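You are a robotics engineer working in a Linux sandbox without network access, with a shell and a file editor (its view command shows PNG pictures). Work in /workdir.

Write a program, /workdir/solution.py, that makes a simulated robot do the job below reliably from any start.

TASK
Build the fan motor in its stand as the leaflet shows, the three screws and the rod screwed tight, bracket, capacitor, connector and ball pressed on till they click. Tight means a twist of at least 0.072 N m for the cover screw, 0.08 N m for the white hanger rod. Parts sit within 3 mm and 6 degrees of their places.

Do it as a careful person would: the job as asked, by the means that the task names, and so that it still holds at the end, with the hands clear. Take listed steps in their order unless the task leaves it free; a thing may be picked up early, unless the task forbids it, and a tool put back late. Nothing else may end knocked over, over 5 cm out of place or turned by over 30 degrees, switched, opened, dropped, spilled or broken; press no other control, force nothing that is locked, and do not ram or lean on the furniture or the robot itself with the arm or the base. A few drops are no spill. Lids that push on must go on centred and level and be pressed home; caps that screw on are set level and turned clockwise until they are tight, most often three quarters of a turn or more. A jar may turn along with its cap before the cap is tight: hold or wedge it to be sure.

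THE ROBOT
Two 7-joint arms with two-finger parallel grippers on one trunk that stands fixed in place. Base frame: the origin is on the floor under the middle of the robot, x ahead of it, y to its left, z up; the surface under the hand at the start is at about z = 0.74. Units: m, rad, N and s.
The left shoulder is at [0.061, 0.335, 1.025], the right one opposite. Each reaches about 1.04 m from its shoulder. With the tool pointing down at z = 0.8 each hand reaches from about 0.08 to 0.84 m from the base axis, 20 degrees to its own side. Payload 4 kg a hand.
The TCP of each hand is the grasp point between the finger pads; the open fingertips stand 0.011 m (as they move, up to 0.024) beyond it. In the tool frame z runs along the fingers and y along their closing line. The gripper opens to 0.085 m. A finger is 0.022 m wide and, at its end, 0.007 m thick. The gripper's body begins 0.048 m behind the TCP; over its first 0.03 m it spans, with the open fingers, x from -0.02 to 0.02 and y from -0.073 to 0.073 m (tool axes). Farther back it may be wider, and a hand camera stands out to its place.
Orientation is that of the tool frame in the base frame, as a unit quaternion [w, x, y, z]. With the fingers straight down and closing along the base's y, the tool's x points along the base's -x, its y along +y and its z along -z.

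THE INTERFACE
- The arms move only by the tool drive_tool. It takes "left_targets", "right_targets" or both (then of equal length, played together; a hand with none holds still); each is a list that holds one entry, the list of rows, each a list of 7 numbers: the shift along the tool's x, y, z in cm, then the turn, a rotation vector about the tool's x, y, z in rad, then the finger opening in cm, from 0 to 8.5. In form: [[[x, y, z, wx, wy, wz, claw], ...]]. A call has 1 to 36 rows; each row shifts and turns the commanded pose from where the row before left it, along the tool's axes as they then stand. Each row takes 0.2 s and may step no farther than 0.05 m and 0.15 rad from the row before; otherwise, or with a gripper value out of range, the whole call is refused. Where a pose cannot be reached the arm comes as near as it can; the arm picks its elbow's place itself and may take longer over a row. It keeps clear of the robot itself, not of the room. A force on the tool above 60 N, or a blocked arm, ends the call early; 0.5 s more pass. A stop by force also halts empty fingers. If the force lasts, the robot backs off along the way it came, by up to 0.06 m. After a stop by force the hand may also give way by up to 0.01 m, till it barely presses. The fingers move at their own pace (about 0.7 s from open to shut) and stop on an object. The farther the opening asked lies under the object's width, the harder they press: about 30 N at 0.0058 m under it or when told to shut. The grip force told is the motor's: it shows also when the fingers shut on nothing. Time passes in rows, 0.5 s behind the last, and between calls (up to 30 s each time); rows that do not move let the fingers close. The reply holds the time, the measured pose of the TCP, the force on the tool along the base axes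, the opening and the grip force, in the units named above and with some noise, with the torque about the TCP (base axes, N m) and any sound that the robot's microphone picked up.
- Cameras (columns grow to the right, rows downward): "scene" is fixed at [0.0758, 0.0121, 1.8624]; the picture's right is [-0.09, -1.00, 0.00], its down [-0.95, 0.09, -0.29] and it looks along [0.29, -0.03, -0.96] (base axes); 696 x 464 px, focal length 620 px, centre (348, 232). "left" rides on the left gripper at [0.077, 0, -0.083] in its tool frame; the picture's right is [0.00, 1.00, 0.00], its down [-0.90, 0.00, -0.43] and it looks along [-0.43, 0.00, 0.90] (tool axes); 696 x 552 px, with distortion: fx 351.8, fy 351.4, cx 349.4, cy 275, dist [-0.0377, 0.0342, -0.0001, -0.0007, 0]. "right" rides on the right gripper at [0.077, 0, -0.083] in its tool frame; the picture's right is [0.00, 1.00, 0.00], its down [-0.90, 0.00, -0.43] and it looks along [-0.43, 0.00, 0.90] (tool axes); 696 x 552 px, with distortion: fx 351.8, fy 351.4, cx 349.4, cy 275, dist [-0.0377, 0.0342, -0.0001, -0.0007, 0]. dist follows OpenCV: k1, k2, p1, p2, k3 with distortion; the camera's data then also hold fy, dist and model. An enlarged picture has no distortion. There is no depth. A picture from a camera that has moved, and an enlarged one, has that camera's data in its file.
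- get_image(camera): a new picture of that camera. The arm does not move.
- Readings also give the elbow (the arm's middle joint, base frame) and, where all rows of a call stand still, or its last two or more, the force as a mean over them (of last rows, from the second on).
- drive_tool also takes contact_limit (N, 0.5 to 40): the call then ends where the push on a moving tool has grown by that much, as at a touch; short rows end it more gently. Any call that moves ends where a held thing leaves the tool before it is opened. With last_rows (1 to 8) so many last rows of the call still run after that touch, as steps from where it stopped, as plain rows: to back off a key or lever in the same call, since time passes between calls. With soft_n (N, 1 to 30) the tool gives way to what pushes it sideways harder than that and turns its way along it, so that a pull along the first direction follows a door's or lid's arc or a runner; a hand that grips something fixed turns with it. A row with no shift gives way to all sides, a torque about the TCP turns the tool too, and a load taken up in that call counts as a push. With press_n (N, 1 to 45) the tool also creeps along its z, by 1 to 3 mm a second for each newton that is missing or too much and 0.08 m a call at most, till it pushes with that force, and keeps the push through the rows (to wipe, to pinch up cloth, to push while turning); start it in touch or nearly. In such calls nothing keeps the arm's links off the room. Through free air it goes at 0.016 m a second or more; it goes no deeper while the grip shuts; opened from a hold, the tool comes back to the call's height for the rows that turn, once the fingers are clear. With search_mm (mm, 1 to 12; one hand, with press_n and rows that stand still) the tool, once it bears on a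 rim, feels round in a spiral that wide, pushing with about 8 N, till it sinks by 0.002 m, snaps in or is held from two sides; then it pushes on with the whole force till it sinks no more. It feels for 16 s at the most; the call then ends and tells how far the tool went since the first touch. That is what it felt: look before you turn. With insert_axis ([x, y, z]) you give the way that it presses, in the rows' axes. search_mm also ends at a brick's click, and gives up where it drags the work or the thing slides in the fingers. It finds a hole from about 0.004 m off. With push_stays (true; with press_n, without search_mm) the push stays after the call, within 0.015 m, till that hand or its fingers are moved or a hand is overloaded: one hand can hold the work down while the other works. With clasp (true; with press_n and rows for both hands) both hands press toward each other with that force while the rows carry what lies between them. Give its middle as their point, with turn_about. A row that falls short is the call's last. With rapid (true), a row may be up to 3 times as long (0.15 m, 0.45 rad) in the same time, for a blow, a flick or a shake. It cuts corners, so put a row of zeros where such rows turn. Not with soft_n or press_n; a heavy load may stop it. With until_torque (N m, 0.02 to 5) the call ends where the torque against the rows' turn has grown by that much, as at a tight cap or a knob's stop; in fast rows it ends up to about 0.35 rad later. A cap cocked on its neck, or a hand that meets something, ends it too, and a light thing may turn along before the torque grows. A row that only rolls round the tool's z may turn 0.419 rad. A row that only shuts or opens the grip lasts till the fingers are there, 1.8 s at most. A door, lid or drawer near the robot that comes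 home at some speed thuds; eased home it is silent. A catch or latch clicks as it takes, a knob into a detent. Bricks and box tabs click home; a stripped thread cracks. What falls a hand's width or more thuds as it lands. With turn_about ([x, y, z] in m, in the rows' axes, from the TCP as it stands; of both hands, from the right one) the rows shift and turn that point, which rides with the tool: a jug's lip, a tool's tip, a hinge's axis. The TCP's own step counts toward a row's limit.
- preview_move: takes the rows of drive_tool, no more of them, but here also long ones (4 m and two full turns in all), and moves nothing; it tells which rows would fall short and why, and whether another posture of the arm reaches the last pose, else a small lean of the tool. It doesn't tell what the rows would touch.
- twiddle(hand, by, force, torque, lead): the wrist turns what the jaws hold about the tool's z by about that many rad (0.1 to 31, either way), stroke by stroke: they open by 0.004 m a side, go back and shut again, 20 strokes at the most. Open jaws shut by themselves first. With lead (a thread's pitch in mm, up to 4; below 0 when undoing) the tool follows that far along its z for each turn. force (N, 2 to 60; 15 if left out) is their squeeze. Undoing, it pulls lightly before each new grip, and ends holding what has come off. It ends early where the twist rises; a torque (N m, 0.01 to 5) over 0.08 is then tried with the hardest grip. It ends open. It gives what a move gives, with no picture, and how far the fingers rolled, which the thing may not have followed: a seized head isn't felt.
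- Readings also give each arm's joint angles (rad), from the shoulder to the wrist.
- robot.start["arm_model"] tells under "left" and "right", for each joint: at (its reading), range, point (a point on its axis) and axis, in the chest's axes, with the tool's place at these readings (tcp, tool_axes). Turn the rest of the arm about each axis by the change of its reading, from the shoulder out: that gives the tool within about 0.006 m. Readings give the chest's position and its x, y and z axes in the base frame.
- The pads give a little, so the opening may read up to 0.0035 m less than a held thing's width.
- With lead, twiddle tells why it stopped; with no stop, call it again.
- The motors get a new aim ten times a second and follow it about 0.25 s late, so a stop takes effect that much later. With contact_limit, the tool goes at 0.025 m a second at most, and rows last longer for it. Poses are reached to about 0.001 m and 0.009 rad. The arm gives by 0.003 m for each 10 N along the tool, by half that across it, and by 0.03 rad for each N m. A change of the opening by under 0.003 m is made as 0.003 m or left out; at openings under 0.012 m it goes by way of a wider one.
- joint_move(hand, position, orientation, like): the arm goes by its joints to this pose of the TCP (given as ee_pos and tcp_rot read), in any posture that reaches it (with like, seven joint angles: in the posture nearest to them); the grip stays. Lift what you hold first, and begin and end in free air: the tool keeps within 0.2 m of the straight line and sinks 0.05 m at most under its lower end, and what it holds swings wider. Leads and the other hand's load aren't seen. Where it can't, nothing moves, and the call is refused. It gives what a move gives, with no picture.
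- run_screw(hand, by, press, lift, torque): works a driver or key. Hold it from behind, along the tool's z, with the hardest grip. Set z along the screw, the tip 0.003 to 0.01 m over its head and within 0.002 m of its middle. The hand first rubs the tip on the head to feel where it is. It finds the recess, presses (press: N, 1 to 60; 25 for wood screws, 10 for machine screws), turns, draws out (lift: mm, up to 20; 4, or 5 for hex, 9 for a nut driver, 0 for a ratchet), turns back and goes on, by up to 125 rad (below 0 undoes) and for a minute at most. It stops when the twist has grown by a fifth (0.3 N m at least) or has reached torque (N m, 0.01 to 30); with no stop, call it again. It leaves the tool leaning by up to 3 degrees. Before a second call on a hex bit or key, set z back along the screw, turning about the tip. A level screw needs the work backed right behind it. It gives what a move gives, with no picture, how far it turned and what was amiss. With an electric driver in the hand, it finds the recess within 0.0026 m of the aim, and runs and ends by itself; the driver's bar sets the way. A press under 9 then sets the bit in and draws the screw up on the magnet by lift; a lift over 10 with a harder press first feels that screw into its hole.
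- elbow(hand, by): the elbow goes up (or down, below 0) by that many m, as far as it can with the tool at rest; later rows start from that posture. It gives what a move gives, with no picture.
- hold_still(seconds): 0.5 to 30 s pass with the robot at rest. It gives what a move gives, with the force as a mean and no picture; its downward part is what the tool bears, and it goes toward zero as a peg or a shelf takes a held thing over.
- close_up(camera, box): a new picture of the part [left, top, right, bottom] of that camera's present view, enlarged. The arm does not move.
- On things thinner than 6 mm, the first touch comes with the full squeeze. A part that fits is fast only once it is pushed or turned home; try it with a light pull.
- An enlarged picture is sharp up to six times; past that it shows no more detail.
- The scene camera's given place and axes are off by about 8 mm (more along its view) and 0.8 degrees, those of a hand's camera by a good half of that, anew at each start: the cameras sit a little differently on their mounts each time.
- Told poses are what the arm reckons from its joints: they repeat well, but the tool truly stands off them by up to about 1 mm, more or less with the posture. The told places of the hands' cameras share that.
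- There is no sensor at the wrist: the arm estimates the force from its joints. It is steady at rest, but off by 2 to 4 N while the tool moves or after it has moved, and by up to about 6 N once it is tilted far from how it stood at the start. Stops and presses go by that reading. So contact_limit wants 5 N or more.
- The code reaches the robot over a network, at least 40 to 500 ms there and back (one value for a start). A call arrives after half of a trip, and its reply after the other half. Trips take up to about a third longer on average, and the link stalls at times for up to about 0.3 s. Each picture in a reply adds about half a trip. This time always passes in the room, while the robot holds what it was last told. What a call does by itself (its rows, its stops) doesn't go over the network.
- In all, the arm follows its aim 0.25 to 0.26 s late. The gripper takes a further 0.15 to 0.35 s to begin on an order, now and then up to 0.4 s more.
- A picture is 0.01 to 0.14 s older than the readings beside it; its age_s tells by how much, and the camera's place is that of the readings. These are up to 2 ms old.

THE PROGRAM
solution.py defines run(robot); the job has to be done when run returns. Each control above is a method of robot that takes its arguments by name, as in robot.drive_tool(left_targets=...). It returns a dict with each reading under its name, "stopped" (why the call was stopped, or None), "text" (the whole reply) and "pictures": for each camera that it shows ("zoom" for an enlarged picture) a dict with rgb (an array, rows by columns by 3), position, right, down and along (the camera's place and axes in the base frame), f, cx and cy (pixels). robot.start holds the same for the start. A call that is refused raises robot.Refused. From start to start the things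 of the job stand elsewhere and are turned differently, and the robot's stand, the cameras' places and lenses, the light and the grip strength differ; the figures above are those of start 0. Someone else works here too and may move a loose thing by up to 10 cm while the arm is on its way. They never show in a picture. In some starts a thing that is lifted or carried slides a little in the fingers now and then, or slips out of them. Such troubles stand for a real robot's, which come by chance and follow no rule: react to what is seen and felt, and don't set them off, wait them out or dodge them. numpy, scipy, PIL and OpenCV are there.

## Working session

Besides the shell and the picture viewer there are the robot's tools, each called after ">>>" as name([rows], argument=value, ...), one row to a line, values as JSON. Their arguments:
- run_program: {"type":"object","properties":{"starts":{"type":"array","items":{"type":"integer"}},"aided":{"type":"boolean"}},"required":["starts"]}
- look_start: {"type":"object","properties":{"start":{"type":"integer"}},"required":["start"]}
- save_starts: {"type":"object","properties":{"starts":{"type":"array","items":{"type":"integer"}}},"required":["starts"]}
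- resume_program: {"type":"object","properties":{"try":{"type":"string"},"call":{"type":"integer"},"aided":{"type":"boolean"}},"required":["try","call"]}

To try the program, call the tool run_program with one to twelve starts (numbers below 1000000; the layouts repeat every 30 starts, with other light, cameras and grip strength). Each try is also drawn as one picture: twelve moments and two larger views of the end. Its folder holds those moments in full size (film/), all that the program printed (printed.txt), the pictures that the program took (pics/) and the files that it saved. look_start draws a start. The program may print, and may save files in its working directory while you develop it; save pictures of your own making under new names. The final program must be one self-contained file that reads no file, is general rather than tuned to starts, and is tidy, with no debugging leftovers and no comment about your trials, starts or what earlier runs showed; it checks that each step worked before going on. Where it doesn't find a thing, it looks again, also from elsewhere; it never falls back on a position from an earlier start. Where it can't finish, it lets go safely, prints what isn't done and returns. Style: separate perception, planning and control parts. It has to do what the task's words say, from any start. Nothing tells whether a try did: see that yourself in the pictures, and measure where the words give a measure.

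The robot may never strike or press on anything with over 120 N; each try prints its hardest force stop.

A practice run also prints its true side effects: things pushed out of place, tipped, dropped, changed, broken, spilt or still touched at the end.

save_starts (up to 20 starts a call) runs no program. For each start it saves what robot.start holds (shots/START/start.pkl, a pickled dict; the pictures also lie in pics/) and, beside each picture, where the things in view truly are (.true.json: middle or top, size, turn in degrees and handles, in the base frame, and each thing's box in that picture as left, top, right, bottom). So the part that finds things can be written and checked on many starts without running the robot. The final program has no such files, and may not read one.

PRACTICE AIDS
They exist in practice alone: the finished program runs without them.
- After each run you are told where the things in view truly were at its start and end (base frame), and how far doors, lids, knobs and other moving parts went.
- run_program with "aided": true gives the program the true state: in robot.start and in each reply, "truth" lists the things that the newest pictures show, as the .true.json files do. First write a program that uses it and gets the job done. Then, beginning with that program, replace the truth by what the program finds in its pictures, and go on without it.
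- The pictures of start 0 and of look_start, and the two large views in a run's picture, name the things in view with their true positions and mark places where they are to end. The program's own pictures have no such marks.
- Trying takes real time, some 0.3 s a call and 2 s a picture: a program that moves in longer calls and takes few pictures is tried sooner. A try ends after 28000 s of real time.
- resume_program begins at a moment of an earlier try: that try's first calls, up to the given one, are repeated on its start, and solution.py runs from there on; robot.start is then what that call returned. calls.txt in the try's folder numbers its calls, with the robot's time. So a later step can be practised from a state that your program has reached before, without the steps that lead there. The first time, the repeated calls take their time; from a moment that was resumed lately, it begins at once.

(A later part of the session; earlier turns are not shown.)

```bash
cd /workdir; cat src/e_planning.py
```

```text
# ======================================================================================
# Planning
# ======================================================================================

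class Failure(Exception):
    """A step did not work out."""


WRIST_TO_TCP, ARM_REACH, ARM_FOLDED = 0.3095, 0.712, 0.27


class Linkage:
    """Kinematics of one arm."""

    def __init__(self, model, chest, side):
        self.chest, self.side, self.limits = chest, side, np.array(model['range'])
        self.at, self.points, self.axes = np.array(model['at']), np.array(model['point']), unit(np.array(model['axis']))
        self.shoulder = chest @ np.r_[self.points[0, :2], self.points[1, 2]]
        self.tool = Pose(model['tcp'], orthonormal(np.array(model['tool_axes']).T))

    def forward(self, joints):
        p, R, points, axes = self.chest.p, self.chest.R, [], []
        for point, axis, angle in zip(self.points, self.axes, joints - self.at):
            points.append(p + R @ point)
            axes.append(R @ axis)
            R = R @ turn(axis * angle)
            p = points[-1] - R @ point
        return Pose(p, R) @ self.tool, np.array(points), np.array(axes)

    def wrist(self, tool):
        """The way from the shoulder to the wrist."""
        return tool.p - tool.axis * WRIST_TO_TCP - self.shoulder

    def azimuth(self, point):
        return bearing_of(point - self.shoulder)

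    def roll(self, tool):
        """How far the hand's camera is turned from the side away from the shoulder."""
        return wrap(lean_and_bearing(tool)[1] - bearing_of(self.wrist(tool)))

    def spans(self, tool):
        return ARM_FOLDED < length(self.wrist(tool)) < ARM_REACH

    def posture(self, goal):
        """Joint angles that reach the goal with the elbow up, or None."""
        if not self.spans(goal):
            return None
        joints = np.array([-self.side * bearing_of(self.wrist(goal)), 0.5, 0, 1.6, 0, 1.1, -self.side * self.roll(goal)])
        for _ in range(20):
            pose, points, axes = self.forward(joints)
            error = np.r_[goal.p - pose.p, turn_vector(goal.R @ pose.R.T)]
            if length(error) < 3 * MM:
                return joints if np.all(np.abs(joints) < self.limits[:, 1] - 0.1) else None
            jacobian = np.vstack([np.cross(axes, pose.p - points).T, axes.T]) * [1, 1, 0, 1, 1, 1, 1]
            step = np.linalg.solve(jacobian.T @ jacobian + 1e-4 * np.eye(7), jacobian.T @ error)
            joints += step * min(1, 0.5 / np.abs(step).max())
        return None

    def reaches(self, *goals):
        return all(map(self.spans, goals)) and all(self.posture(goal) is not None for goal in goals)

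    def drawn_in(self, tool):
        """The pose, brought towards the shoulder as far as the arm needs."""
        wrist = self.wrist(tool)
        excess = np.hypot(*wrist[:2]) - np.sqrt(max((ARM_REACH - 5 * MM) ** 2 - wrist[2] ** 2, 0))
        return tool.shifted(-heading(bearing_of(wrist)) * max(excess, 0))

    def line(self, start, goal, step, turn_step=0.14):
        """Poses on the straight way to the goal, rolling the way that the wrist has room for."""
        (lean, bearing), (new_lean, new_bearing) = lean_and_bearing(start), lean_and_bearing(goal)
        roll = wrap(new_bearing - bearing)
        if abs(roll) > 0.3:
            roll = bearing_of(self.wrist(goal)) + self.roll(goal) - bearing_of(self.wrist(start)) - self.roll(start)
        shift, tip = goal.p - start.p, new_lean - lean
        count = int(max(length(shift) / step, (abs(roll) + length(tip)) / turn_step)) + 1
        weights = np.ones(count) if count < 3 else np.r_[0.4, np.ones(count), 0.4]
        return [Pose(start.p + t * shift, turn(lean + t * tip) @ pointing_down(Z, bearing + t * roll).R)
                for t in np.cumsum(weights) / weights.sum()]


class Scene:
    """What is known to be where."""

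    def __init__(self):
        self.motor = None       # the lower cover's pose
        self.loose, self.fixtures, self.built = [], [], {}

    @property
    def bench(self):
        return self.motor.p[2] - RIM_HEIGHT if self.motor else BENCH_TOP

    @property
    def things(self):
        return [*self.loose, *self.fixtures, *self.built.values()]

    def near(self, point, radius, but=None):
        return [thing for thing in self.things
                if thing is not but and length(thing.middle - point) < radius + thing.shape.size]

    def free_spots(self, shape, near, but=None):
        """Places on the boards with room round them, the best first."""
        spots_ = [self.motor.p * [1, 1, 0] + [x, y * side, self.bench + BOARD_HEIGHT] for side in (-1, 1)
                  for x in np.arange(-0.11, 0.11, 0.015) for y in np.arange(0.17, 0.42, 0.015)]
        others = [thing for thing in self.things if thing is not but]
        gaps = np.min([thing.distance(np.array(spots_) + Z * 7 * MM) for thing in others], axis=0) - shape.size
        merit = np.minimum(gaps, 0.045) - 0.08 * length(spots_ - near)
        return [spots_[k] for k in np.argsort(-merit) if gaps[k] > 0.01]


def room(points, things, enough=0.03):
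    """The least distance of the points from the things, as far as it is less than enough."""
    for thing in things:
        offsets = points - thing.middle
        near = points[np.einsum('ij,ij->i', offsets, offsets) < (thing.shape.size + max(enough, 0)) ** 2]
        if len(near):
            enough = min(enough, thing.distance(near).min())
    return enough


def crowding(gap, wanted):
    """The cost of having less room than wanted."""
    return 3 * max(0, 1 - gap / wanted) ** 2


def cheapest(options, judge):
    """The best of (cost, option) pairs. The judge gives a further cost and a result, or None for no good."""
    least, best = np.inf, None
    for cost, option in sorted(options, key=lambda pair: pair[0]):
        if cost >= least - 0.1:
            break
        verdict = judge(option)
        if verdict and cost + verdict[0] < least:
            least, best = cost + verdict[0], verdict[1]
    return least, best


def route(arm, start, goal, outline, things, floor):
    """Waypoints up, across and down for a hand whose outline, with what it holds, is given in its tool frame."""
    def clear(a, b, margin):
        way = arm.line(a, b, 15 * MM, 0.15)
        points = np.vstack([pose @ outline for pose in way])
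        return all(map(arm.spans, way)) and points[:, 2].min() > floor + margin and room(points, things, margin) >= margin

    ends = min(room(pose @ outline, things) for pose in (start, goal))
    for margin in (20 * MM, 8 * MM):
        for height in max(start.p[2], goal.p[2]) + np.array([0, 0.02, 0.04, 0.07, 0.1, 0.14, 0.19, 0.25, 0.32]):
            up, over = (arm.drawn_in(pose.shifted(Z * (height - pose.p[2]))) for pose in (start, goal))
            near = length((goal.p - start.p)[:2]) < 15 * MM and np.trace(goal.R.T @ start.R) > 2.97
            slight = min(ends - MM, 2 * MM)
            if clear(up, over, slight if near else margin) and clear(start, up, slight) and clear(over, goal, slight):
                return [pose for pose, last in ((up, start), (over, goal)) if length(pose.p - last.p) > MM] + [goal]
    raise Failure(f'there is no free way to {goal.p.round(3)}')


def viewpoint(arm, wish, outline, things, point, distance, slant):
    """A tool pose from which the hand's camera sees the point from that distance and slant; if it can be,
    with the camera on the side of the wished bearing."""
    azimuth = arm.azimuth(point)
    others = [thing for thing in things if thing.distance(point[None])[0] > 12 * MM]

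    def judge(option):
        bearing, lean, farther = option
        eye = point + (distance + farther) * (heading(bearing) * np.sin(slant) + Z * np.cos(slant))
        tool = pointing_down(Z, bearing)
        tool = leaning(tool.shifted(eye - tool @ CAMERA_ON_TOOL.p), azimuth + np.pi, lean, eye)
        seen = (tool @ CAMERA_ON_TOOL).inv() @ point
        if not arm.spans(tool) or not -0.45 < seen[1] / seen[2] < 0.33 or abs(seen[0] / seen[2]) > 0.5:
            return None
        if room(tool @ outline, things) < 15 * MM or not arm.reaches(tool):
            return None
        return 2 * any(thing.hides(point[None], eye)[0] for thing in others), tool

    bearings = [wish] + [azimuth + k * 30 * DEG for k in range(-5, 6)]
    options = [(1.5 * abs(wrap(bearing - wish)) + 2 * lean + 12 * farther, (bearing, lean, farther))
               for bearing in bearings for lean in np.arange(0, 41, 8) * DEG for farther in (0, 0.03, 0.07, 0.12)]
    tool = cheapest(options, judge)[1]
    if tool is None:
        raise Failure(f'{point.round(3)} cannot be looked at')
    return tool


# A way to take a thing that rests in one of its lies. Figures are in mm, in the frame of its footing: the
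# width between the pads, the heights that the fingertips may have, the point between them and its shifts
# along the pads, and the bearings of the camera's side in degrees.
Hold = namedtuple('Hold', 'width tips centre shifts bearings leans', defaults=[(0, 0), (0,), range(0, 360, 15), 30])
Grasp = namedtuple('Grasp', 'hand tool width opening')

ACROSS_X, ACROSS_Y = (90, 270), (0, 180)

# Holds with which an upright part can be put into the motor.
WORKING_HOLDS = {
    BEARING: [Hold(35, (2.5, 4.5, 7))],
    RING: [Hold(11, (1.5,), 56.5 * heading((k + 90) * DEG)[:2], bearings=(k, k + 180), leans=0) for k in range(0, 360, 20)],
    STATOR: [Hold(14.8, (62, 72), leans=50)],
    SPACER: [Hold(21.5, (1.8, 3.5, 5.5), leans=40)],
    UPPER_COVER: [Hold(45, (25.5, 28))],
    SCREW: [Hold(8.8, (12.5,), leans=0)],
    COLLAR: [Hold(21.5, (5, 8, 11), shifts=(0, -6, 6))],
    BRACKET: [Hold(21.6, (4.5, 7), bearings=[k + j for k in ACROSS_X for j in (0, -15, 15, -30, 30)])],
    CAPACITOR: [Hold(34, (10, 14), bearings=ACROSS_X, shifts=(0, -5, 5))],
    CONNECTOR: [Hold(28, (8.5, 11), bearings=ACROSS_X, shifts=(0, -5, 5))],
    ROD: [Hold(21.8, (72,))],
    BELL: [Hold(32, (58, 61))],
    BALL: [Hold(46.8, (8, 12))],
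}

# Holds by the foot of a lying part, which leave its top free for the other hand.
PASSING_HOLDS = {
    SCREW: [Hold(5, (0.7,), (-13, 0), bearings=ACROSS_Y, leans=0)],
    CAPACITOR: [Hold(34, (3, 5, 8), (0, 14), bearings=ACROSS_X, leans=30)],
}

# Holds that only serve to lay a part down where there is more room; upright and lying.
SHIFTING_HOLDS = {
    (SCREW, True): [Hold(8.8, (0.7, 2.5), (x, 0), bearings=ACROSS_Y, leans=10) for x in (0, 8, 15)]
    + [Hold(20, (0.7,), bearings=ACROSS_X, shifts=(0, -7, 7), leans=10)],
    (CAPACITOR, True): [Hold(34, (3, 8, 11), bearings=ACROSS_X, shifts=(0, -10, 10, -16, 16)),
                        Hold(26, (3, 8, 11), bearings=ACROSS_Y, shifts=(0, -10, 10, -18, 18))],
    (CAPACITOR, False): [Hold(16, (12, 18), bearings=ACROSS_Y, shifts=(0, -10, 10))],
    (CONNECTOR, False): [Hold(16, (8, 12), bearings=ACROSS_Y, shifts=(0, -10, 10))],
    (BRACKET, False): [Hold(39.4, (1.5,), (0, y), bearings=ACROSS_X) for y in (0, -25, 25)],
}


def tool_poses(holds, footing):
    """All tool poses that the holds allow, with their costs and widths."""
    for hold in holds:
        width, leans = hold.width * MM, range(-hold.leans, hold.leans + 1, 10)
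        for (rank, tips), shift, bearing, lean in itertools.product(enumerate(hold.tips), hold.shifts, hold.bearings, leans):
            contact = np.r_[hold.centre, tips + 4] * MM + heading(bearing * DEG) * shift * MM
            tool = pointing_down(contact + Z * (finger_length(width) - 4 * MM), bearing * DEG)
            tool = footing @ leaning(tool, bearing * DEG, lean * DEG, contact)
            yield 0.3 * rank + 0.08 * abs(shift) + 0.05 * abs(lean) + 1.2 * angle_between(tool.axis, -Z), tool, width


def plan_grasp(hands, thing, holds, scene, ground, sequel):
    """The best grasp of a thing. The sequel gives the cost of going on from a grasp, or None."""
    others = scene.near(thing.middle, 0.2, but=thing)

    def judge(grasp):
        hand, tool, width, opening = grasp
        if not hand.arm.spans(tool):
            return None
        wide, shut = gripper(tool, opening).skin, gripper(tool, width + 2 * MM).skin
        sunk = wide + tool.axis * (finger_length(width) - finger_length(opening))
        if ground.distance(sunk).min() < 0.4 * MM or room(shut, [thing], MM) < -0.4 * MM:
            return None
        gap = room(np.vstack([wide, shut]), others, 6 * MM)
        if gap > 0.8 * MM:
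            gap = room(np.vstack([wide + Z * lift * MM for lift in (0, 5, 12, 24, 45)]), [thing, *others], gap)
        if gap < 0.8 * MM or not hand.arm.reaches(tool, above(tool, thing)):
            return None
        further = sequel(grasp)
        return None if further is None else (further + crowding(gap, 5 * MM), grasp)

    options = [(cost + 0.25 * abs(hand.arm.roll(tool)) + 0.4 * narrow + hand.reluctance(thing.middle),
                Grasp(hand, tool, width, width + play * MM))
               for cost, tool, width in tool_poses(holds, thing.footing) for hand in hands
               for narrow, play in enumerate((14, 8, 4.5))]
    return cheapest(options, judge)[1]


def above(tool, thing):
    """The pose from which the fingers go down over a thing, and to which they lift it."""
    return tool.shifted(Z * max(thing.skin[:, 2].max() + 0.035 - tool.p[2], 0.03))


def plan_setting(arm, carried, opening, seat, things, rise, slack, turns, now=None):
    """The best tool pose for putting a part on its seat, given its pose in the tool. The part comes down from
    that rise, and the fingers may be stopped as far above as the slack."""
    def judge(tool):
        if not arm.spans(tool):
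            return None
        outline = gripper(tool, opening).skin
        gap = room(np.vstack([outline + Z * lift for lift in np.linspace(slack, rise, 4)]), things, 3 * MM)
        if gap < -0.3 * MM or not arm.reaches(tool, tool.shifted(Z * rise)):
            return None
        return crowding(gap + MM, 4 * MM), tool

    yaws = np.arange(turns or 18) * 2 * np.pi / (turns or 18)
    tools = [seat @ upright((0, 0, 0), yaw) @ carried.inv() for yaw in yaws]
    if now:
        tools = sorted(tools, key=lambda tool: -np.trace(tool.R.T @ now.R))[:1]
    return cheapest([(0.25 * abs(arm.roll(tool)), tool) for tool in tools], judge)


def plan_meeting(giver, taker, scene, fits):
    """Where one hand shows the top of a part to the other, each leaning to its own side; and the taker's
    pose in the part's frame. The taker closes across the giver's fingers, if the part allows."""
    shape, carried, width = giver.load
    hold, things = WORKING_HOLDS[shape][0], scene.things
    inward = carried.inv().axis * [1, 1, 0]
    taken_width = hold.width * MM
    origin = Z * (hold.tips[0] * MM + finger_length(taken_width))
    bearings = np.array(hold.bearings) * DEG if shape.turns else bearing_of(inward) + np.array([-1, 1]) * np.pi / 2

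    def judge(option):
        spot, towards, lean, bearing = option
        top = heading(towards) * np.sin(lean) + Z * np.cos(lean)
        fingers = heading(towards) * np.cos(lean) - Z * np.sin(lean)
        R = np.c_[fingers, np.cross(top, fingers), top] @ turn(-Z * bearing_of(inward))
        part, grip = Pose(spot - R @ shape.middle, R), pointing_down(origin, bearing)
        showing, taking = part @ carried.inv(), part @ grip
        if not (giver.arm.spans(showing) and taker.arm.spans(taking)):
            return None
        giving, outline = gripper(showing, width + 8 * MM), gripper(taking, taken_width + 10 * MM).skin
        gap = room(np.vstack([giving.skin, outline]), things, 0.04)
        if gap < 0.02 or room(outline, [giving], MM) < 0 or outline[:, 2].min() < scene.bench + 0.04:
            return None
        if not (giver.arm.reaches(showing) and taker.arm.reaches(taking, *backed_off(taking))) or not fits(grip):
            return None
        return crowding(gap, 0.04) + 0.25 * (abs(giver.arm.roll(showing)) + abs(taker.arm.roll(taking))), (showing, grip)

    spots_ = [scene.motor.p + [x, y, z] for x in (-0.1, -0.03, 0.04) for y in (-0.3, -0.2, 0.2) for z in (0.04, 0.08, 0.13)]
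    options = [(12 * (spot[2] - scene.bench) + 3 * abs(spot[1]) + abs(swerve) + 2 * abs(lean - 45) * DEG,
                (spot, taker.side * np.pi / 2 + swerve, lean * DEG, bearing))
               for spot in spots_ for swerve in (0, -0.4, 0.4) for lean in (45, 35, 55) for bearing in bearings]
    return cheapest(options, judge)[1]


def backed_off(taking):
    """Two poses from which the taker looks at a part that is shown to it; it goes in from the second."""
    return taking @ Pose([-0.05, 0, -0.06]), taking @ Pose([0, 0, -0.035])


# How fingertips push on a part in the motor: their opening and the height of the part's top, in mm.
PUSHES = {BEARING: (18, 11), STATOR: (0, 104), SPACER: (17.5, 10), UPPER_COVER: (26, 36.6), SCREW: (0, 20),
          COLLAR: (17.5, 18), BRACKET: (25, 3), CAPACITOR: (0, 26), CONNECTOR: (0, 18), ROD: (0, 118), BALL: (20, 22)}


def plan_push(hands, step, scene):
    """The hand that sets its fingertips on a seated part, its pose there, its opening and the rise it starts from."""
    opening, top = np.array(PUSHES[step.shape]) * MM
    carried = pointing_down(Z * (top + finger_length(opening)), np.pi / 2).inv()
    rise = max(depth_of(step) - top, step.entry * MM) + 8 * MM
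    for hand in hands:
        tool = plan_setting(hand.arm, carried, opening, scene.built[step.name].pose, scene.things, rise, MM, 0)[1]
        if tool:
            return hand, tool, opening, rise
    raise Failure(f'the {step.name} is out of reach')


SCREW_PITCH, ROD_PITCH = 0.8 * MM, 1.5 * MM
WRIST_ROLL = 2.8


def plan_screw_strokes(hands, screw, motor):
    """The hand that turns a screw, how far beside its TCP it holds the head, and the bearings between which
    it turns. In long strokes the head is held near the pads' edge, so that they stay clear of the cover's dome."""
    def judge(option):
        hand, offset, middle = option
        roll = hand.arm.roll(screw_tool(screw, offset, middle, 0))
        first, last = middle + min(np.pi / 2, WRIST_ROLL - roll), middle - min(np.pi / 2, WRIST_ROLL + roll)
        if not hand.arm.reaches(*(screw_tool(screw, offset, b, 0.025) for b in (first, middle, last))):
            return None
        return last - first + np.pi, (hand, offset, first, middle, last)

    outward = bearing_of(screw.p - motor.p)
    plan = cheapest([(0.5 * rank + length(screw.p - hand.arm.shoulder), (hand, offset, middle))
                     for rank, hand in enumerate(hands)
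                     for offset, middle in ((-6.5 * MM, outward), (6.5 * MM, outward + np.pi))], judge)[1]
    if not plan:
        raise Failure('the screw is out of reach')
    return plan


def screw_tool(screw, offset, bearing, lift):
    """The tool pose with its fingertips that far above the underside of a seated screw's head."""
    return pointing_down(screw.p - heading(bearing) * offset + Z * (15 * MM + finger_length(9 * MM) + lift), bearing)


def plan_rod_turning(hands, rod, bracket, things):
    """The hand that turns the rod with its pose, and the hand that holds the bracket's end with its pose."""
    def judge(option):
        turner, holder, tilt, flip = option
        turning = pointing_down(rod.p + Z * 0.108, turner.arm.azimuth(rod.p))
        contact, towards = np.array([0, holder.side * 28, 6]) * MM, holder.side * np.pi / 2
        holding = bracket @ leaning(pointing_down(contact + Z * 16 * MM, towards + flip), towards, tilt, contact)
        waiting = holding @ Pose(-Z * 0.05)
        gap = room(np.vstack([gripper(pose, 56 * MM).skin for pose in (holding, waiting)]), things, 5 * MM)
        if gap < 2 * MM or not turner.arm.reaches(turning.shifted(Z * 0.04)) or not holder.arm.reaches(holding, waiting):
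            return None
        return crowding(gap, 5 * MM), (turner, turning, holder, holding)

    plan = cheapest([(4 * length(rod.p - turner.arm.shoulder) + flip / 2 + abs(tilt - 60) * DEG,
                      (turner, holder, tilt * DEG, flip))
                     for turner, holder in (hands, hands[::-1]) for tilt in (60, 50, 70) for flip in (0, np.pi)], judge)[1]
    if not plan:
        raise Failure('the rod is out of reach')
    return plan


# A step of the leaflet. The part is set on its mate, at that offset (mm); it enters at the height of the
# mouth, counts as in when it stops within the entry above its seat, and the fingers may stop it that high.
Step = namedtuple('Step', 'name shape mate offset mouth entry finish')


def leaflet_steps():
    screws = [Step(f'screw {k + 1}', SCREW, 'upper cover', (*(EAR_RADIUS / MM * heading(angle))[:2], -4.7), 10.3, 7.5,
                   'tighten screw') for k, angle in enumerate(EAR_ANGLES)]
    return [
        Step('lower bearing', BEARING, 'lower cover', (0, 0, -23.5), -16, 6, None),
        Step('rotor ring', RING, 'lower cover', (0, 0, -7), 0, 8, None),
        Step('stator', STATOR, 'lower bearing', (0, 0, 2.5), 23, 2.5, None),
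        Step('spacer', SPACER, 'stator', (0, 0, 33), 104, 2.5, None),
        Step('upper bearing', BEARING, 'stator', (0, 0, 43), 104, 2.5, None),
        Step('upper cover', UPPER_COVER, 'lower cover', (0, 0, 0), 72, 2.5, None),
        *screws,
        Step('collar', COLLAR, 'stator', (0, 0, 54), 104, 2, None),
        Step('bracket', BRACKET, 'stator', (0, 0, 72), 104, 4, 'snap'),
        Step('capacitor', CAPACITOR, 'bracket', (0, 26, 3), 9, 4, 'snap'),
        Step('connector', CONNECTOR, 'bracket', (0, -26, 3), 9, 4, 'snap'),
        Step('rod', ROD, 'stator', (0, 0, 87), 104, 12, 'tighten rod'),
        Step('bell', BELL, 'rod', (0, 0, -23), 118, 18, None),
        Step('ball', BALL, 'rod', (0, 0, 100), 118, 6, 'snap'),
    ]


def seat_of(step, scene):
    """Where a part is to end: under the place where it enters its mate, and square with the motor."""
    mate = scene.built[step.mate]
    x, y, z = np.array(step.offset) * MM
    mouth = mate.pose @ np.array([x, y, step.mouth * MM])
    return upright([*mouth[:2], mate.pose.p[2] + z], mate.pose.yaw if mate.shape.turns else scene.motor.yaw)


def depth_of(step):
    """How far a part goes in."""
    return (step.mouth - step.offset[2]) * MM


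def rise_of(step):
    """How far above its seat a part waits, and is looked at, before it goes in."""
    return depth_of(step) + (14 if step.shape is SCREW else 8) * MM
```

```bash
cd /workdir; cat src/f_control.py; cat dev/harness.py; cat dev/mk.sh dev/lg
```

```text
# ======================================================================================
# Control: the arms
# ======================================================================================

Load = namedtuple('Load', 'shape pose width')    # a held part, with its pose in the tool frame


class Link:
    """Passes calls on to the robot and keeps its latest readings."""

    def __init__(self, robot):
        self.robot, self.readings, self.snapped = robot, robot.start, False

    def act(self, control, **arguments):
        try:
            self.readings = getattr(self.robot, control)(**arguments)
        except self.robot.Refused as refusal:
            raise Failure(f'{control} was refused: {refusal}')
        self.snapped |= any('heard' in line and ('snap' in line or 'click' in line)
                            for line in self.readings['text'].splitlines())
        return self.readings


class Hand:
    """One arm with its gripper and camera."""

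    def __init__(self, link, name):
        self.link, self.name = link, name
        self.side = 1 if name == 'left' else -1
        start = link.robot.start
        chest = Pose(start['chest position'], orthonormal(np.array(start['chest axes']).T))
        self.arm = Linkage(start['arm_model'][name], chest, self.side)
        self.home = pointing_down([0.30, 0.40 * self.side, 1.08], 0.2 * self.side)
        self.bias = np.zeros(3)     # added to told places, so that both hands agree on the motor
        self.camera_error, self.white = Pose(), np.ones(3)
        self.aim, self.claw, self.load = self.pose, self.opening, None

    def reading(self, what):
        return np.array(self.link.readings[f'{self.name}_{what}'])

    @property
    def pose(self):
        return Pose(self.reading('ee_pos') + self.bias, Rotation.from_quat(np.roll(self.reading('tcp_rot'), -1)).as_matrix())

    @property
    def opening(self):
        return float(self.reading('opening'))

    @property
    def body(self):
        return gripper(self.pose, self.opening)

    @property
    def carried(self):
        return Thing(self.load.shape, self.pose @ self.load.pose)

    @property
    def outline(self):
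        """Points on the gripper and on what it holds, in the tool frame."""
        points = gripper(Pose(), max(self.opening, self.claw)).skin[::2]
        return np.vstack([points, self.load.pose @ self.load.shape.skin[::3]]) if self.load else points

    def holds(self, width):
        return -4 * MM < self.opening - width < 2.5 * MM

    def reluctance(self, point):
        """The cost of sending this hand to a point: it keeps to its own side."""
        return 4 * max(0, -self.side * point[1])

    def play(self, poses, rest=0, **options):
        """Runs through poses and openings row by row. Tells whether the robot ended that early."""
        rows, start = [], self.aim
        for goal in [*poses, *[None] * rest]:
            step = Pose()
            if isinstance(goal, Pose):
                step, self.aim = self.aim.inv() @ goal, goal
            elif goal is not None:
                self.claw = goal
            rows.append([*(step.p * 100).tolist(), *turn_vector(step.R).tolist(), min(float(self.claw), FULL_OPENING) * 100])
        for first in range(0, len(rows), 36):
            stop = self.link.act('drive_tool', **{f'{self.name}_targets': [rows[first:first + 36]]}, **options)['stopped']
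            if stop:
                course = unit(self.aim.p - start.p)
                on_line = self.aim.shifted(course * ((self.pose.p - self.aim.p) @ course))
                self.aim = on_line if "row's line" in stop else self.pose
                return True
        return False

    def move(self, goal, step=40 * MM, rest=0):
        """A straight move through free air, in legs short enough to keep the elbow up. Rows are relative,
        so each reading serves to correct the idea of where they have put the aim."""
        poses = self.arm.line(self.aim, goal, step)
        legs = 1 + len(poses) // 16
        for number, leg in enumerate(np.array_split(poses, legs), 1):
            if self.play(leg, rest if number == legs else 0):
                raise Failure(f'the {self.name} hand was stopped: {self.link.readings["stopped"]}')
            miss = self.aim.inv() @ self.pose
            if length(miss.p) > 8 * MM or length(turn_vector(miss.R)) > 0.1:
                self.aim = self.pose
                raise Failure(f'the {self.name} hand cannot reach {goal.p.round(3)}')
            self.aim = self.aim @ Pose(0.4 * miss.p, turn(0.2 * turn_vector(miss.R)))
            if len(poses) > 5:
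                self.raise_elbow()

    def raise_elbow(self):
        sideways = unit(np.cross(Z, self.arm.wrist(self.pose)))
        if abs((self.reading('elbow') - self.arm.shoulder) @ sideways) > 0.12:
            self.link.act('elbow', hand=self.name, by=0.3)

    def swing_to(self, goal):
        """A move by the joints, high above the bench, into the posture with the elbow up."""
        self.link.act('joint_move', hand=self.name, position=(goal.p - self.bias).tolist(),
                      orientation=np.roll(Rotation.from_matrix(goal.R).as_quat(), 1).tolist(),
                      like=self.arm.posture(goal).tolist())
        self.aim = goal if length(self.pose.p - goal.p) < 3 * MM else self.pose

    def feel(self, goal, limit=7):
        """Goes towards the goal until the tool touches something. Tells whether it did."""
        return self.play(self.arm.line(self.aim, goal, 4 * MM), contact_limit=limit)

    def push(self, force, stir=0.0):
        """Presses straight down with that force for a while, going round in a circle of that radius."""
        circle_ = [self.aim.shifted(stir * heading(k * np.pi / 4)) for k in range(10)] + [self.aim]
        self.play(circle_ if stir else [], 3 if stir else 8, press_n=force, insert_axis=(-Z @ self.aim.R).tolist())
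        self.aim = self.pose

    def twiddle(self, angle, torque, lead=0.0):
        """Turns what is between the fingers clockwise. Tells whether the twist rose to that torque."""
        reply = self.link.act('twiddle', hand=self.name, by=angle, force=30, torque=torque, lead=lead / MM)
        self.aim, self.claw = self.pose, self.opening
        return 'torque asked' in (reply['stopped'] or '')

    def set_claw(self, opening):
        self.play([opening], rest=1)

    def picture(self, point, radius, others=()):
        """An enlarged picture of what lies within the radius round the point."""
        seen = (self.pose @ CAMERA_ON_TOOL @ self.camera_error).inv() @ point
        lens = self.link.robot.start['pictures'][self.name]
        size = np.array(lens['rgb'].shape[1::-1])
        ray = seen[:2] / seen[2]
        middle = np.array([lens['cx'], lens['cy']]) + lens['f'] * ray * (1 + lens['dist'][0] * ray @ ray)
        half = size * np.clip(radius * lens['f'] * length(seen) / seen[2] ** 2 / size[1], 1 / 12, 1 / 2)
        middle = np.clip(middle, half, size - half)
        reply = self.link.robot.close_up(camera=self.name, box=np.r_[middle - half, middle + half].tolist())
        picture = dict(reply['pictures']['zoom'])
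        picture['position'] = picture['position'] + self.bias
        return View(picture, self.camera_error, self.white, [self.body, *others])


# ---------------- development harness (not part of the final program) ----------------
import pickle, time, traceback, os, glob
np.set_printoptions(precision=1, suppress=True, linewidth=200)
DEV = dict(skip=[], until=None)
#OPTIONS
class Spy:
    def __init__(s, robot): s.r = robot; s.start = robot.start; s.Refused = robot.Refused; s.truth = None; s.calls = 0; s.clock = robot.start.get('clock', 0); s.hist = []
    def __getattr__(s, n):
        def f(**k):
            s.calls += 1
            r = getattr(s.r, n)(**k)
            if r.get('truth'): s.truth = r['truth']['things'] if isinstance(r['truth'], dict) else r['truth']
            s.clock = r.get('clock', s.clock)
            extra = [l for l in r['text'].split('\n') if l.startswith('heard')]
            if r.get('stopped') and 'as much as was asked' not in r['stopped']: extra.append(r['stopped'][:170])
            if n == 'twiddle': extra += [l for l in r['text'].split('\n') if l.startswith(('fingers rolled', 'strokes', 'stopped'))]
            if n == 'elbow': extra.append('elbow')
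            if extra: log('!!', n, extra)
            return r
        return f
SPY = None; LOG = open('log.txt', 'w'); PICS = []
def log(*a):
    LOG.write('%4d %5.0f ' % (SPY.calls, SPY.clock) + ' '.join(('%.2f' % x if isinstance(x, (float, np.floating)) else str(x)) for x in a) + '\n'); LOG.flush()
class V(np.ndarray):
    def __str__(s): return '(' + ' '.join('%.1f' % x for x in np.ravel(s)) + ')'
    __format__ = lambda s, f: str(s)
def mm(p): return np.round(np.asarray(p) * 1e3, 1).view(V)
def deg(p): return 'tilt %.1f yaw %.1f' % (p.tilt / DEG, p.yaw / DEG)
REC = open('rec.pkl', 'wb')
def overlay(tag, view, *things):
    pickle.dump(dict(tag=tag, at=SPY.calls, call=view.call, camera=(view.camera.p, view.camera.R), white=view.white, things=[(s.name, p.p, p.R) for s, p in things], blinds=[(t.shape.name, t.pose.p, t.pose.R, getattr(t.shape, 'opening', 0)) for t in view.blinds], truth=SPY.truth), REC); REC.flush()
    im = np.ascontiguousarray(view.rgb[:, :, ::-1]).astype(np.uint8)
    for (shape, pose), col in zip(things, [(0, 0, 255), (0, 255, 0), (255, 0, 0)] * 9):
        for u in view.project(view.outline(shape, pose)[0]): cv2.circle(im, (int(np.clip(u[0], -999, 2999) * 16), int(np.clip(u[1], -999, 2999) * 16)), 14, col, -1, cv2.LINE_AA, 4)
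    cv2.putText(im, '%d %s' % (SPY.calls, tag), (4, 24), 0, 0.8, (0, 255, 255), 2)
    os.makedirs('ov', exist_ok=True); PICS.append(0); cv2.imwrite('ov/%04d_%03d_%s.jpg' % (SPY.calls, len(PICS), tag.replace(' ', '_')), im)
def truth_of(thing):
    key = thing.shape.name.split()[-1]
    c = [o for o in SPY.truth or [] if key in o['name']]
    if not c: return ''
    o = min(c, key=lambda o: np.linalg.norm(np.array(o['centre']) - thing.middle))
    return 'truth d%s t%s y%s' % (mm(thing.middle - o['centre']), o['tilt'], o['yaw'])
def after(owner, name, hook):
    d = owner if isinstance(owner, dict) else None
    old = d[name] if d else getattr(owner, name)
    def new(*a, **k):
        r = old(*a, **k)
        try: hook(r, *a, **k)
        except Exception: log('hook', name, traceback.format_exc()[-300:])
        return r
    d.__setitem__(name, new) if d else setattr(owner, name, new)
G = globals(); LAST = {}
after(G, 'gripper_shape', lambda r, o: setattr(r, 'opening', o))
after(Job, 'look_twice', lambda r, *a: LAST.update(views=r))
def _cal(r, job, hand): log('calibrated', hand.name, mm(hand.camera_error.p), mm(turn_vector(hand.camera_error.R)), 'motor', mm(job.scene.motor.p), deg(job.scene.motor), 'bias', mm(hand.bias), 'miss', LAST['miss'] * 1e3, 'n', LAST['n'], 'white', hand.white * 100)
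after(G, 'calibrate', lambda r, v, *a: LAST.update(miss=r[2], n=len(v)))
after(Job, 'calibrate', _cal)
def _rec(r, views, shapes, *a):
    log('recognised', len(r), 'of', len(shapes), ' '.join('%s %.2f %d,%d;' % (t.shape.name, t.quality, *(t.middle[:2] * 1e3)) for t in r))
    if len(r) < len(shapes) or len(shapes) < 3:
        for v in views[:8]: v.explain([]); overlay('survey', v, *[(t.shape, t.pose) for t in r])
after(G, 'recognise', _rec)
def _ex(r, job, hand, thing):
    log('examined', hand.name, thing.shape.name, 'q', r[0].quality, mm(r[0].middle), deg(r[0].pose), 'moved', mm(r[0].middle - thing.middle), truth_of(r[0]))
    for v in LAST['views']: overlay('examine', v, (thing.shape, r[0].pose))
after(Job, 'examine', _ex)
def _cg(r, job, hands, thing, *a):
    g = r[0]; c = thing.footing.inv() @ g.tool
    log('grasp', r[1], g.hand.name, 'in footing', mm(c.p), 'lean %.0f' % (angle_between(c.axis, -Z) / DEG), 'tilt %.0f' % (angle_between(g.tool.axis, -Z) / DEG), 'roll %.0f' % (g.hand.arm.roll(g.tool) / DEG), 'open', mm(g.opening))
after(Job, 'choose_grasp', _cg)
def _fit(r, shape, pose, views, reach=0, leeway=None, axes=None):
    if sys._getframe(2).f_code.co_name == 'pick':
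        log('hover', mm(r.p - pose.p), 'edge', views[0].edge_score(shape, r)[0]); overlay('hover', views[0], (shape, r))
    if sys._getframe(2).f_code.co_name == 'fitted' and sys._getframe(3).f_code.co_name == 'inspect': LAST['seen'] = r
import sys
after(G, 'fit', _fit)
after(Job, 'pick', lambda r, job, g, t: log('picked', 'opening', mm(g.hand.opening), 'in hand', mm(g.hand.load.pose.p), 'grip', float(g.hand.reading('gripper_force'))))
after(Job, 'sink', lambda r, job, h, d: log('  sank', h.name, 'left', mm(r), 'at', mm(h.pose.p), 'F', h.reading('force')))
after(Hand, 'picture', lambda r, *a: setattr(r, 'call', SPY.calls))
def _mv(r, h, *a, **k):
    if DEV.get('moves'): log('    moved', h.name, mm(h.aim.p), 'res', mm(h.pose.p - h.aim.p), mm(turn_vector(h.pose.R @ h.aim.R.T)))
after(Hand, 'move', _mv); after(Hand, 'feel', _mv); after(Hand, 'swing_to', _mv)
def _hp(r, thing, tool, view, *a):
    m = fit(thing.shape, r, [view], 2 * MM, SLIPPED, tool.R); LAST['free'] = mm((m @ thing.shape.middle - r @ thing.shape.middle) @ tool.R)[[0, 2]], '%.1f' % (turn_vector(m.R @ r.R.T) @ tool.R[:, 1] / DEG), view.edge_score(thing.shape, m)[0]
after(G, 'held_pose', _hp)
_regard = Job.regard
def regard(job, hand, view, *a):
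    old = hand.load.pose; _regard(job, hand, view, *a); new = hand.load.pose
    log('  regard', hand.load.shape.name, 'shift', mm(new @ hand.load.shape.middle - old @ hand.load.shape.middle), 'turn %.1f' % (turn_vector(new.R @ old.R.T)[1] / DEG), 'edge', view.edge_score(hand.load.shape, hand.carried.pose)[0], 'free', *LAST['free'], truth_of(hand.carried))
    overlay('regard', view, (hand.load.shape, hand.carried.pose))
Job.regard = regard
_rem = Job.remeasure
def remeasure(job, name, views, *a):
    old = job.scene.built[name]; _rem(job, name, views, *a); new = job.scene.built[name]
    if sys._getframe(1).f_code.co_name != 'inspect': log('  remeasured', name, mm(new.pose.p - old.pose.p), deg(new.pose), 'edges', [round(float(v.edge_score(new.shape, new.pose)[0]), 2) for v in views])
    for v in views: overlay('mate ' + name, v, (new.shape, new.pose))
Job.remeasure = remeasure
def _spot(r, shape, guess, views):
    log('  spotted', mm(r.p - guess.p), turn_vector(r.R @ guess.R.T) / DEG, [round(float(v.edge_score(shape, r)[0]), 2) for v in views])
    for v in views: overlay('spot', v, (shape, r))
after(G, 'spot', _spot)
after(Job, 'height_over_seat', lambda r, *a: log('  over seat', mm(r)))
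after(Hand, 'push', lambda r, h, f, s=0: log('  pushed', f, mm(s), mm(h.pose.p), 'F', h.reading('force'), h.link.snapped))
after(Job, 'gauge', lambda r, job, step, *a: log('  gauged', mm(r)))
def peek(h):
    if not DEV.get('peek'): return ''
    h.picture(h.pose @ (Z * 0.024), 0.03); c = [o for o in SPY.truth or [] if o['name'] in ('cover screw', 'white hanger rod')]
    return [(o['centre'], o['yaw']) for o in c if length(np.array(o['centre'][:2]) - h.pose.p[:2]) < 0.015]
after(Hand, 'twiddle', lambda r, h, *a: log('  twiddled', r, a, mm(h.pose.p), 'bearing %.0f' % (lean_and_bearing(h.pose)[1] / DEG), mm(h.opening), peek(h)))
after(Job, 'nip_screw', lambda r, job, h, *a: log('  nipped', r, peek(h)))
def _lk(r, s, a, b): log('  likeness', float(r)); overlay('head', a, (SCREW, s)); overlay('head', b)
after(G, 'likeness', _lk)
after(Job, 'wind_screw', lambda r, job, h, t, f, l, turns: log('  wound', turns, 'first %.0f last %.0f' % (f / DEG, l / DEG), peek(h)))
after(Job, 'pass_over', lambda r, *a: log('passed; in hand', mm(r.load.pose.p), 'opening', mm(r.opening)))
def _ins(r, job, step):
    t = job.scene.built[step.name]; V = LAST['views']; s = fit(step.shape, t.pose, V, 2 * MM); e = lambda p: [round(float(v.edge_score(step.shape, p)[0]), 2) for v in V]
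    log('inspect', step.name, 'miss', mm(t.pose.p - seat_of(step, job.scene).p), e(t.pose), 'free', mm(s.p - t.pose.p), 'tilt %.1f' % (s.tilt / DEG), e(s), truth_of(t))
after(Job, 'inspect', _ins)
_print = print
def print(*a): log('PRINT', *a); _print(*a)
SHAPES = {s.name: s for s in list(G.values()) if isinstance(s, Shape)}
def freeze(job):
    th = lambda t: (t.shape.name, t.pose.p, t.pose.R, t.quality)
    sc = job.scene
    return dict(motor=(sc.motor.p, sc.motor.R), loose=[th(t) for t in sc.loose], fixtures=[th(t) for t in sc.fixtures], built={k: th(t) for k, t in sc.built.items()},
                hands=[(h.bias, h.camera_error.p, h.camera_error.R, h.white, h.aim.p, h.aim.R, h.claw) for h in job.hands], calls=SPY.calls, start={k: (v if k != 'pictures' else {n: dict(p, rgb=p['rgb'][:, :, :1] * 0) for n, p in v.items()}) for k, v in SPY.start.items()}, readings={k: v for k, v in job.link.readings.items() if k != 'pictures'})
def thaw(job, d):
    th = lambda x: Thing(SHAPES[x[0]], Pose(x[1], x[2]), x[3]); sc = job.scene
    sc.motor = Pose(*d['motor']); sc.loose = [th(x) for x in d['loose']]; sc.fixtures = [th(x) for x in d['fixtures']]; sc.built = {k: th(x) for k, x in d['built'].items()}
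    job.link.readings = d['readings']
    for h, x in zip(job.hands, d['hands']): h.bias = x[0]; h.camera_error = Pose(x[1], x[2]); h.white = x[3]; h.aim = Pose(x[4], x[5]); h.claw = x[6]
_work, _set_up, _run = Job.work, Job.set_up, run
STATE = None
def work(job, step):
    if STATE and step.name in STATE['built']: return
    if DEV['until'] == step.name: raise KeyboardInterrupt
    pickle.dump(freeze(job), open('state_%04d.pkl' % SPY.calls, 'wb'))
    log('=====', step.name, 'cpu %.0f' % time.process_time())
    return _work(job, step)
def set_up(job):
    if STATE: thaw(job, STATE)
    else: _set_up(job)
Job.work, Job.set_up = work, set_up
def run(robot):
    global SPY, STATE
    SPY = Spy(robot)
    if robot.start.get('clock', 0) > 1:
        best = None
        for f in glob.glob('/workdir/runs/*_start%s/state_*.pkl' % os.getcwd().split('start')[-1].split('_')[0]):
            d = pickle.load(open(f, 'rb')); e = abs(d['readings']['clock'] - robot.start['clock']) + 1e3 * np.abs(np.array(d['readings']['left_ee_pos']) - robot.start['left_ee_pos']).max()
            if best is None or e < best[0]: best = (e, f, d)
        STATE = best[2]; SPY.start = STATE['start']; SPY.calls = STATE['calls']; log('resumed', best[:2])
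    try: _run(SPY)
    except KeyboardInterrupt: pass
    except Exception: log(traceback.format_exc()); _print(traceback.format_exc()[-600:])
    log('end cpu %.0f' % time.process_time())
#!/bin/bash
# usage: mk.sh ['python options']
cd /workdir; cat src/*.py > /tmp/sol.py; python3 - "$1" <<'P'
import sys
open('/workdir/solution.py','w').write(open('/tmp/sol.py').read()+open('/workdir/dev/harness.py').read().replace('#OPTIONS',sys.argv[1]))
P
python3 -m pyflakes solution.py 2>/dev/null | head; python3 -c "import ast;ast.parse(open('/workdir/solution.py').read())"
#!/bin/bash
# lg run from to [exclude regex]
awk -v a=${2:-0} -v b=${3:-99999} '$1>=a && $1<=b' /workdir/runs/$1/log.txt | grep -v "${4:-zzzz}" | sed 's/  */ /g; s/tilt 0.0 //; s/-0\.0/0/g; s/ F \[.*//' | cut -c1-${W:-190}
```

```bash
cd /workdir; sed -n 1,280p src/g_job.py
```

```text
# ======================================================================================
# Control: the job
# ======================================================================================

SEARCH = [0, 0] + [0.6 * MM * heading(k * np.pi / 2) for k in (0, 2, 1, 3)] + [1.3 * MM * heading(k + 0.5) for k in range(6)]


class Job:
    """Builds the motor."""

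    def __init__(self, robot):
        self.link, self.scene = Link(robot), Scene()
        self.hands = Hand(self.link, 'left'), Hand(self.link, 'right')
        self.steps, self.lost = leaflet_steps(), []

    # ---- Getting about ----

    def other(self, hand):
        return self.hands[hand is self.hands[0]]

    def by_nearness(self):
        return sorted(self.hands, key=lambda hand: length(hand.aim.p - self.scene.motor.p))

    def obstacles(self, hand):
        other = self.other(hand)
        return [*self.scene.things, other.body, *([other.carried] if other.load else [])]

    def travel(self, hand, goal, rest=0):
        waypoints = route(hand.arm, hand.aim, goal, hand.outline, self.obstacles(hand), self.scene.bench + BOARD_HEIGHT)
        for pose in waypoints:
            hand.move(pose, rest=rest if pose is goal else 0)

    def park(self, hand):
        if length(hand.aim.p - hand.home.p) > 0.01:
            self.travel(hand, hand.home)

    def look(self, hand, point, radius=0.06, distance=0.19, slant=12, bearing=None):
        self.park(self.other(hand))
        bearing = hand.arm.azimuth(point) if bearing is None else bearing
        self.travel(hand, viewpoint(hand.arm, bearing, hand.outline, self.obstacles(hand), point, distance, slant * DEG), 2)
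        return hand.picture(point, radius, [hand.carried] if hand.load else [])

    def look_twice(self, hand, thing):
        """Two close views of a thing, at different slants."""
        size = thing.shape.size
        if not hand.load and hand.claw < 0.05:
            hand.set_claw(0.06)
        views = [self.look(hand, thing.middle, max(0.06, 1.2 * size), 0.17 + 1.3 * size, slant) for slant in (12, 32)]
        for view in views:
            view.explain(self.scene.near(thing.middle, 0.1, but=thing))
        return views

    # ---- Finding things ----

    def set_up(self):
        for hand in self.hands[::-1]:
            hand.swing_to(hand.home)
        self.find_motor(self.hands[0])
        for hand in self.hands:
            self.calibrate(hand)
        self.scene.fixtures = [Thing(LEAFLET, self.scene.motor @ Pose([0.195, 0.078, -RIM_HEIGHT]))]
        self.survey([step.shape for step in self.steps] + [STRIP, DRIVER])

    def find_motor(self, hand):
        for x, y in (0.44, 0.1), (0.36, 0.1), (0.4, -0.1), (0.44, 0.3):
            spot = np.array([x, y, 1.12])
            self.travel(hand, leaning(pointing_down(spot, 0), np.pi, 0.3, spot), 2)
            stand = find_stand(hand.picture(np.array([x + 0.06, y - 0.02, BENCH_TOP]), 0.22), BENCH_TOP)
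            if stand:
                return self.note_motor(upright([*stand.p[:2], BENCH_TOP + RIM_HEIGHT], stand.yaw))
        raise Failure('the stand is not to be seen')

    def note_motor(self, pose):
        self.scene.motor, self.scene.built['lower cover'] = pose, Thing(LOWER_COVER, pose)

    def calibrate(self, hand):
        """Finds how the hand's camera sits, from views of the stand and a touch on its plate."""
        motor, views, stands = self.scene.motor, [], []
        for roll, distance in (0, 0.27), (-1.2, 0.2), (1.2, 0.2), (-0.6, 0.24), (0.6, 0.24):
            view = self.look(hand, motor.p, 0.1, distance, 14, hand.arm.azimuth(motor.p) + roll)
            stand = find_stand(view, self.scene.bench, (motor.p, 25 * MM))
            if stand:
                views.append(view)
                stands.append(stand)
            if len(views) >= 3 and calibrate(views, stands)[2] < 0.7 * MM:
                break
        if len(views) < 3:
            raise Failure(f'the {hand.name} camera does not make out the stand')
        seen = calibrate(views, stands)[1]
        rim = self.feel_height(hand, seen @ np.array([-0.09, 0, PLATE_HEIGHT - RIM_HEIGHT])) + RIM_HEIGHT - PLATE_HEIGHT
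        hand.camera_error, seen, _ = calibrate(views, stands, rim)
        hand.white = white_of(views[0], stands[0])
        if hand is self.hands[0]:
            self.note_motor(seen)
        else:
            hand.bias = motor.p - seen.p
            hand.aim = hand.aim.shifted(hand.bias)

    def feel_height(self, hand, point):
        hand.set_claw(0)
        over = pointing_down(point + Z * 0.075, hand.arm.azimuth(point))
        self.travel(hand, over)
        hand.move(over.shifted(-Z * 0.035))
        self.sink(hand, over.shifted(-Z * 0.07))
        height = hand.pose.p[2] - finger_length(0) + 0.3 * MM
        hand.move(over)
        hand.set_claw(0.06)
        return height

    def sink(self, hand, goal):
        """Goes down gently to the goal, or till the tool bears on something. Gives the way that was left."""
        for _ in range(4):
            before = hand.aim.p[2]
            if not hand.feel(goal):
                return 0.0
            self.check_load(hand)
            if before - hand.aim.p[2] < 1.2 * MM or hand.aim.p[2] - goal.p[2] < MM:
                break
        return hand.aim.p[2] - goal.p[2]

    def survey(self, shapes, thorough=False):
        """Looks over the bench on both sides of the stand for things of these shapes."""
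        xs, ys = ((-0.15, 0.01, 0.16), (0.1, 0.29, 0.46)) if thorough else ((-0.1, 0.11), (0.19, 0.39))
        views = []
        for hand in self.hands[::-1]:
            for row, y in enumerate(ys):
                for x in xs[::-1] if row % 2 else xs:
                    point = self.scene.motor.p + [x, y * hand.side, BOARD_HEIGHT - RIM_HEIGHT]
                    views.append(self.look(hand, point, 0.135, 0.345, 10))
        self.note(recognise(views, shapes, self.scene.bench, self.scene.things))

    def note(self, things):
        for thing in things:
            (self.scene.fixtures if thing.shape in (STRIP, DRIVER) else self.scene.loose).append(thing)

    def search(self, shape, point):
        """Looks for a thing that is no longer where it was: first near there, then everywhere."""
        count = len(self.scene.loose)
        hand = self.hands[int(point[1] < self.scene.motor.p[1])]
        point = np.r_[point[:2], self.scene.bench + BOARD_HEIGHT]
        self.note(recognise([self.look(hand, point, 0.135, 0.345, 10)], [shape], self.scene.bench, self.scene.things))
        for thorough in False, True:
            if len(self.scene.loose) == count:
                self.survey([shape], thorough)

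    def examine(self, hand, thing):
        """Measures a loose thing from close by. Gives it anew, with the ground that it rests on."""
        views, shape, bench = self.look_twice(hand, thing), thing.shape, self.scene.bench
        self.scene.loose.remove(thing)
        starts = [thing.pose] + sightings(views[0], shape, bench + BOARD_HEIGHT, 1, (thing.middle, 12 * MM))
        seen = finest(settle(shape, start, views, bench) for start in starts if possible(Thing(shape, start), self.scene.things))
        if seen is None or seen.quality < LEAST_QUALITY:
            self.search(shape, thing.middle)
            raise Failure(f'the {shape.name} was not where it had been seen')
        seen = right_way_up(seen, views[0])
        self.scene.loose.append(seen)
        return seen, Ground(views[0], seen.middle, bench)

    # ---- Taking things ----

    def fetch(self, step):
        """Gets the step's part into a hand that can put it in. Gives that hand."""
        for _ in range(4):
            if not any(thing.shape is step.shape for thing in self.scene.loose):
                self.search(step.shape, self.scene.motor.p)
            things = [thing for thing in self.scene.loose if thing.shape is step.shape]
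            if not things:
                raise Failure(f'no {step.shape.name} is to be found')
            thing = max(things, key=lambda thing: room(thing.skin, self.scene.near(thing.middle, 0.05, but=thing)) - thing.pose.tilt)
            hand = self.hands[int(thing.middle[1] < self.scene.motor.p[1])]
            thing, ground = self.examine(hand, thing)
            grasp, purpose = self.choose_grasp(self.hands, thing, ground, step)
            if grasp.hand is not hand:
                hand = grasp.hand
                thing, ground = self.examine(hand, thing)
                grasp, purpose = self.choose_grasp([hand], thing, ground, step)
            self.pick(grasp, thing)
            if purpose == 'work':
                return hand
            if purpose == 'pass':
                return self.pass_over(hand, step)
            self.lay_down(hand, step)
        raise Failure(f'the {step.shape.name} offers no hold')

    def useful_grasp(self, hands, thing, ground, step):
        """A grasp with which to put the thing in, or else to pass it to the other hand, with its purpose."""
        def workable(grasp):
            cost, tool = self.setting(grasp.hand, step, grasp.tool.inv() @ thing.pose, grasp.width)
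            return cost if tool else None

        lies = thing.lie.tilt > 0.1
        holds = PASSING_HOLDS.get(thing.shape, []) if lies else WORKING_HOLDS[thing.shape]
        grasp = plan_grasp(hands, thing, holds, self.scene, ground, (lambda _: 0) if lies else workable)
        return grasp and (grasp, 'pass' if lies else 'work')

    def choose_grasp(self, hands, thing, ground, step):
        """A useful grasp, or else one with which to shift the thing."""
        choice = self.useful_grasp(hands, thing, ground, step)
        if choice:
            return choice
        lies = thing.lie.tilt > 0.1
        holds = SHIFTING_HOLDS.get((thing.shape, lies), []) + (PASSING_HOLDS if lies else WORKING_HOLDS).get(thing.shape, [])
        grasp = plan_grasp(hands, thing, holds, self.scene, ground, lambda _: 0)
        if grasp:
            return grasp, 'shift'
        raise Failure(f'there is no room for the fingers at the {thing.shape.name}')

    def pick(self, grasp, thing):
        hand, tool, width, opening = grasp
        over = above(tool, thing)
        hand.set_claw(opening)
        self.travel(hand, over, 2)
        view = hand.picture(thing.middle, max(0.05, 1.2 * thing.shape.size))
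        view.explain(self.scene.near(thing.middle, 0.1, but=thing))
        seen = fit(thing.shape, thing.pose, [view], 1.5 * MM, LEVEL)
        if view.edge_score(thing.shape, seen)[0] < 0.15 or length(seen.p - thing.pose.p) > 3 * MM:
            raise Failure(f'the {thing.shape.name} has moved')
        to_the_floor = tool.p[2] - finger_length(width) - thing.skin[:, 2].min() < 1.2 * MM
        beyond = 3 * MM * to_the_floor
        if self.sink(hand, tool.shifted(-Z * beyond)) > beyond + 2.5 * MM:
            hand.move(over)
            raise Failure(f'the fingers met something at the {thing.shape.name}')
        hand.set_claw(0)
        if not hand.holds(width):
            hand.set_claw(opening)
            hand.move(over)
            raise Failure(f'the fingers missed the {thing.shape.name}')
        slip = (hand.pose.inv() @ tool.p) * [1, 0, not to_the_floor]
        hand.load = Load(thing.shape, (tool.inv() @ thing.pose).shifted(slip), width)
        self.scene.loose.remove(thing)
        hand.move(over, 15 * MM)
        self.check_load(hand)

    def check_load(self, hand):
        if hand.load and not hand.holds(hand.load.width):
            raise Failure(f'the {hand.load.shape.name} has slipped from the fingers')

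    def regard(self, hand, view, may_slide=True):
        """Finds how the held part sits in the fingers."""
        self.check_load(hand)
        view.explain([])
        hand.load = hand.load._replace(pose=hand.pose.inv() @ held_pose(hand.carried, hand.pose, view, may_slide))

    def pass_over(self, giver, step):
        """Hands a part that is held by its foot to the other hand, which takes it by its top."""
        taker, shape = self.other(giver), step.shape
        width = WORKING_HOLDS[shape][0].width * MM
        meeting = plan_meeting(giver, taker, self.scene, lambda grip: self.setting(taker, step, grip.inv(), width)[1])
        if not meeting:
            raise Failure(f'the hands cannot meet to pass the {shape.name}')
        showing, grip = meeting
        self.travel(giver, showing, 2)
        self.regard(giver, giver.picture(giver.carried.middle, 0.05))
        taker.set_claw(0.05)
        views = []
        for pose in backed_off(giver.carried.pose @ grip):
            (taker.move if views else functools.partial(self.travel, taker))(pose, rest=2)
            views.append(taker.picture(giver.carried.middle, 0.055, [giver.body]))
        seen = spot(shape, giver.carried.pose, views)
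        self.check_load(giver)
        taking = seen @ grip
        taker.set_claw(width + 9 * MM)
        taker.move(taking @ Pose(-Z * 0.015))
        taker.feel(taking)
        slip = (taker.pose.inv() @ taking.p) * [1, 0, 1]
        taker.set_claw(0)
        if not taker.holds(width) or slip[2] > 2.5 * MM:
            taker.set_claw(width + 9 * MM)
            taker.move(taking @ Pose(-Z * 0.05))
            raise Failure(f'the {taker.name} hand missed the {shape.name}')
        giver.set_claw(giver.load.width + 8 * MM)
        giver.load, taker.load = None, Load(shape, grip.inv().shifted(slip), width)
        giver.move(giver.aim @ Pose(-Z * 0.05))
        self.park(giver)
        return taker

    def lay_down(self, hand, step):
        """Puts the held part down where it can be taken up again in a better way."""
```

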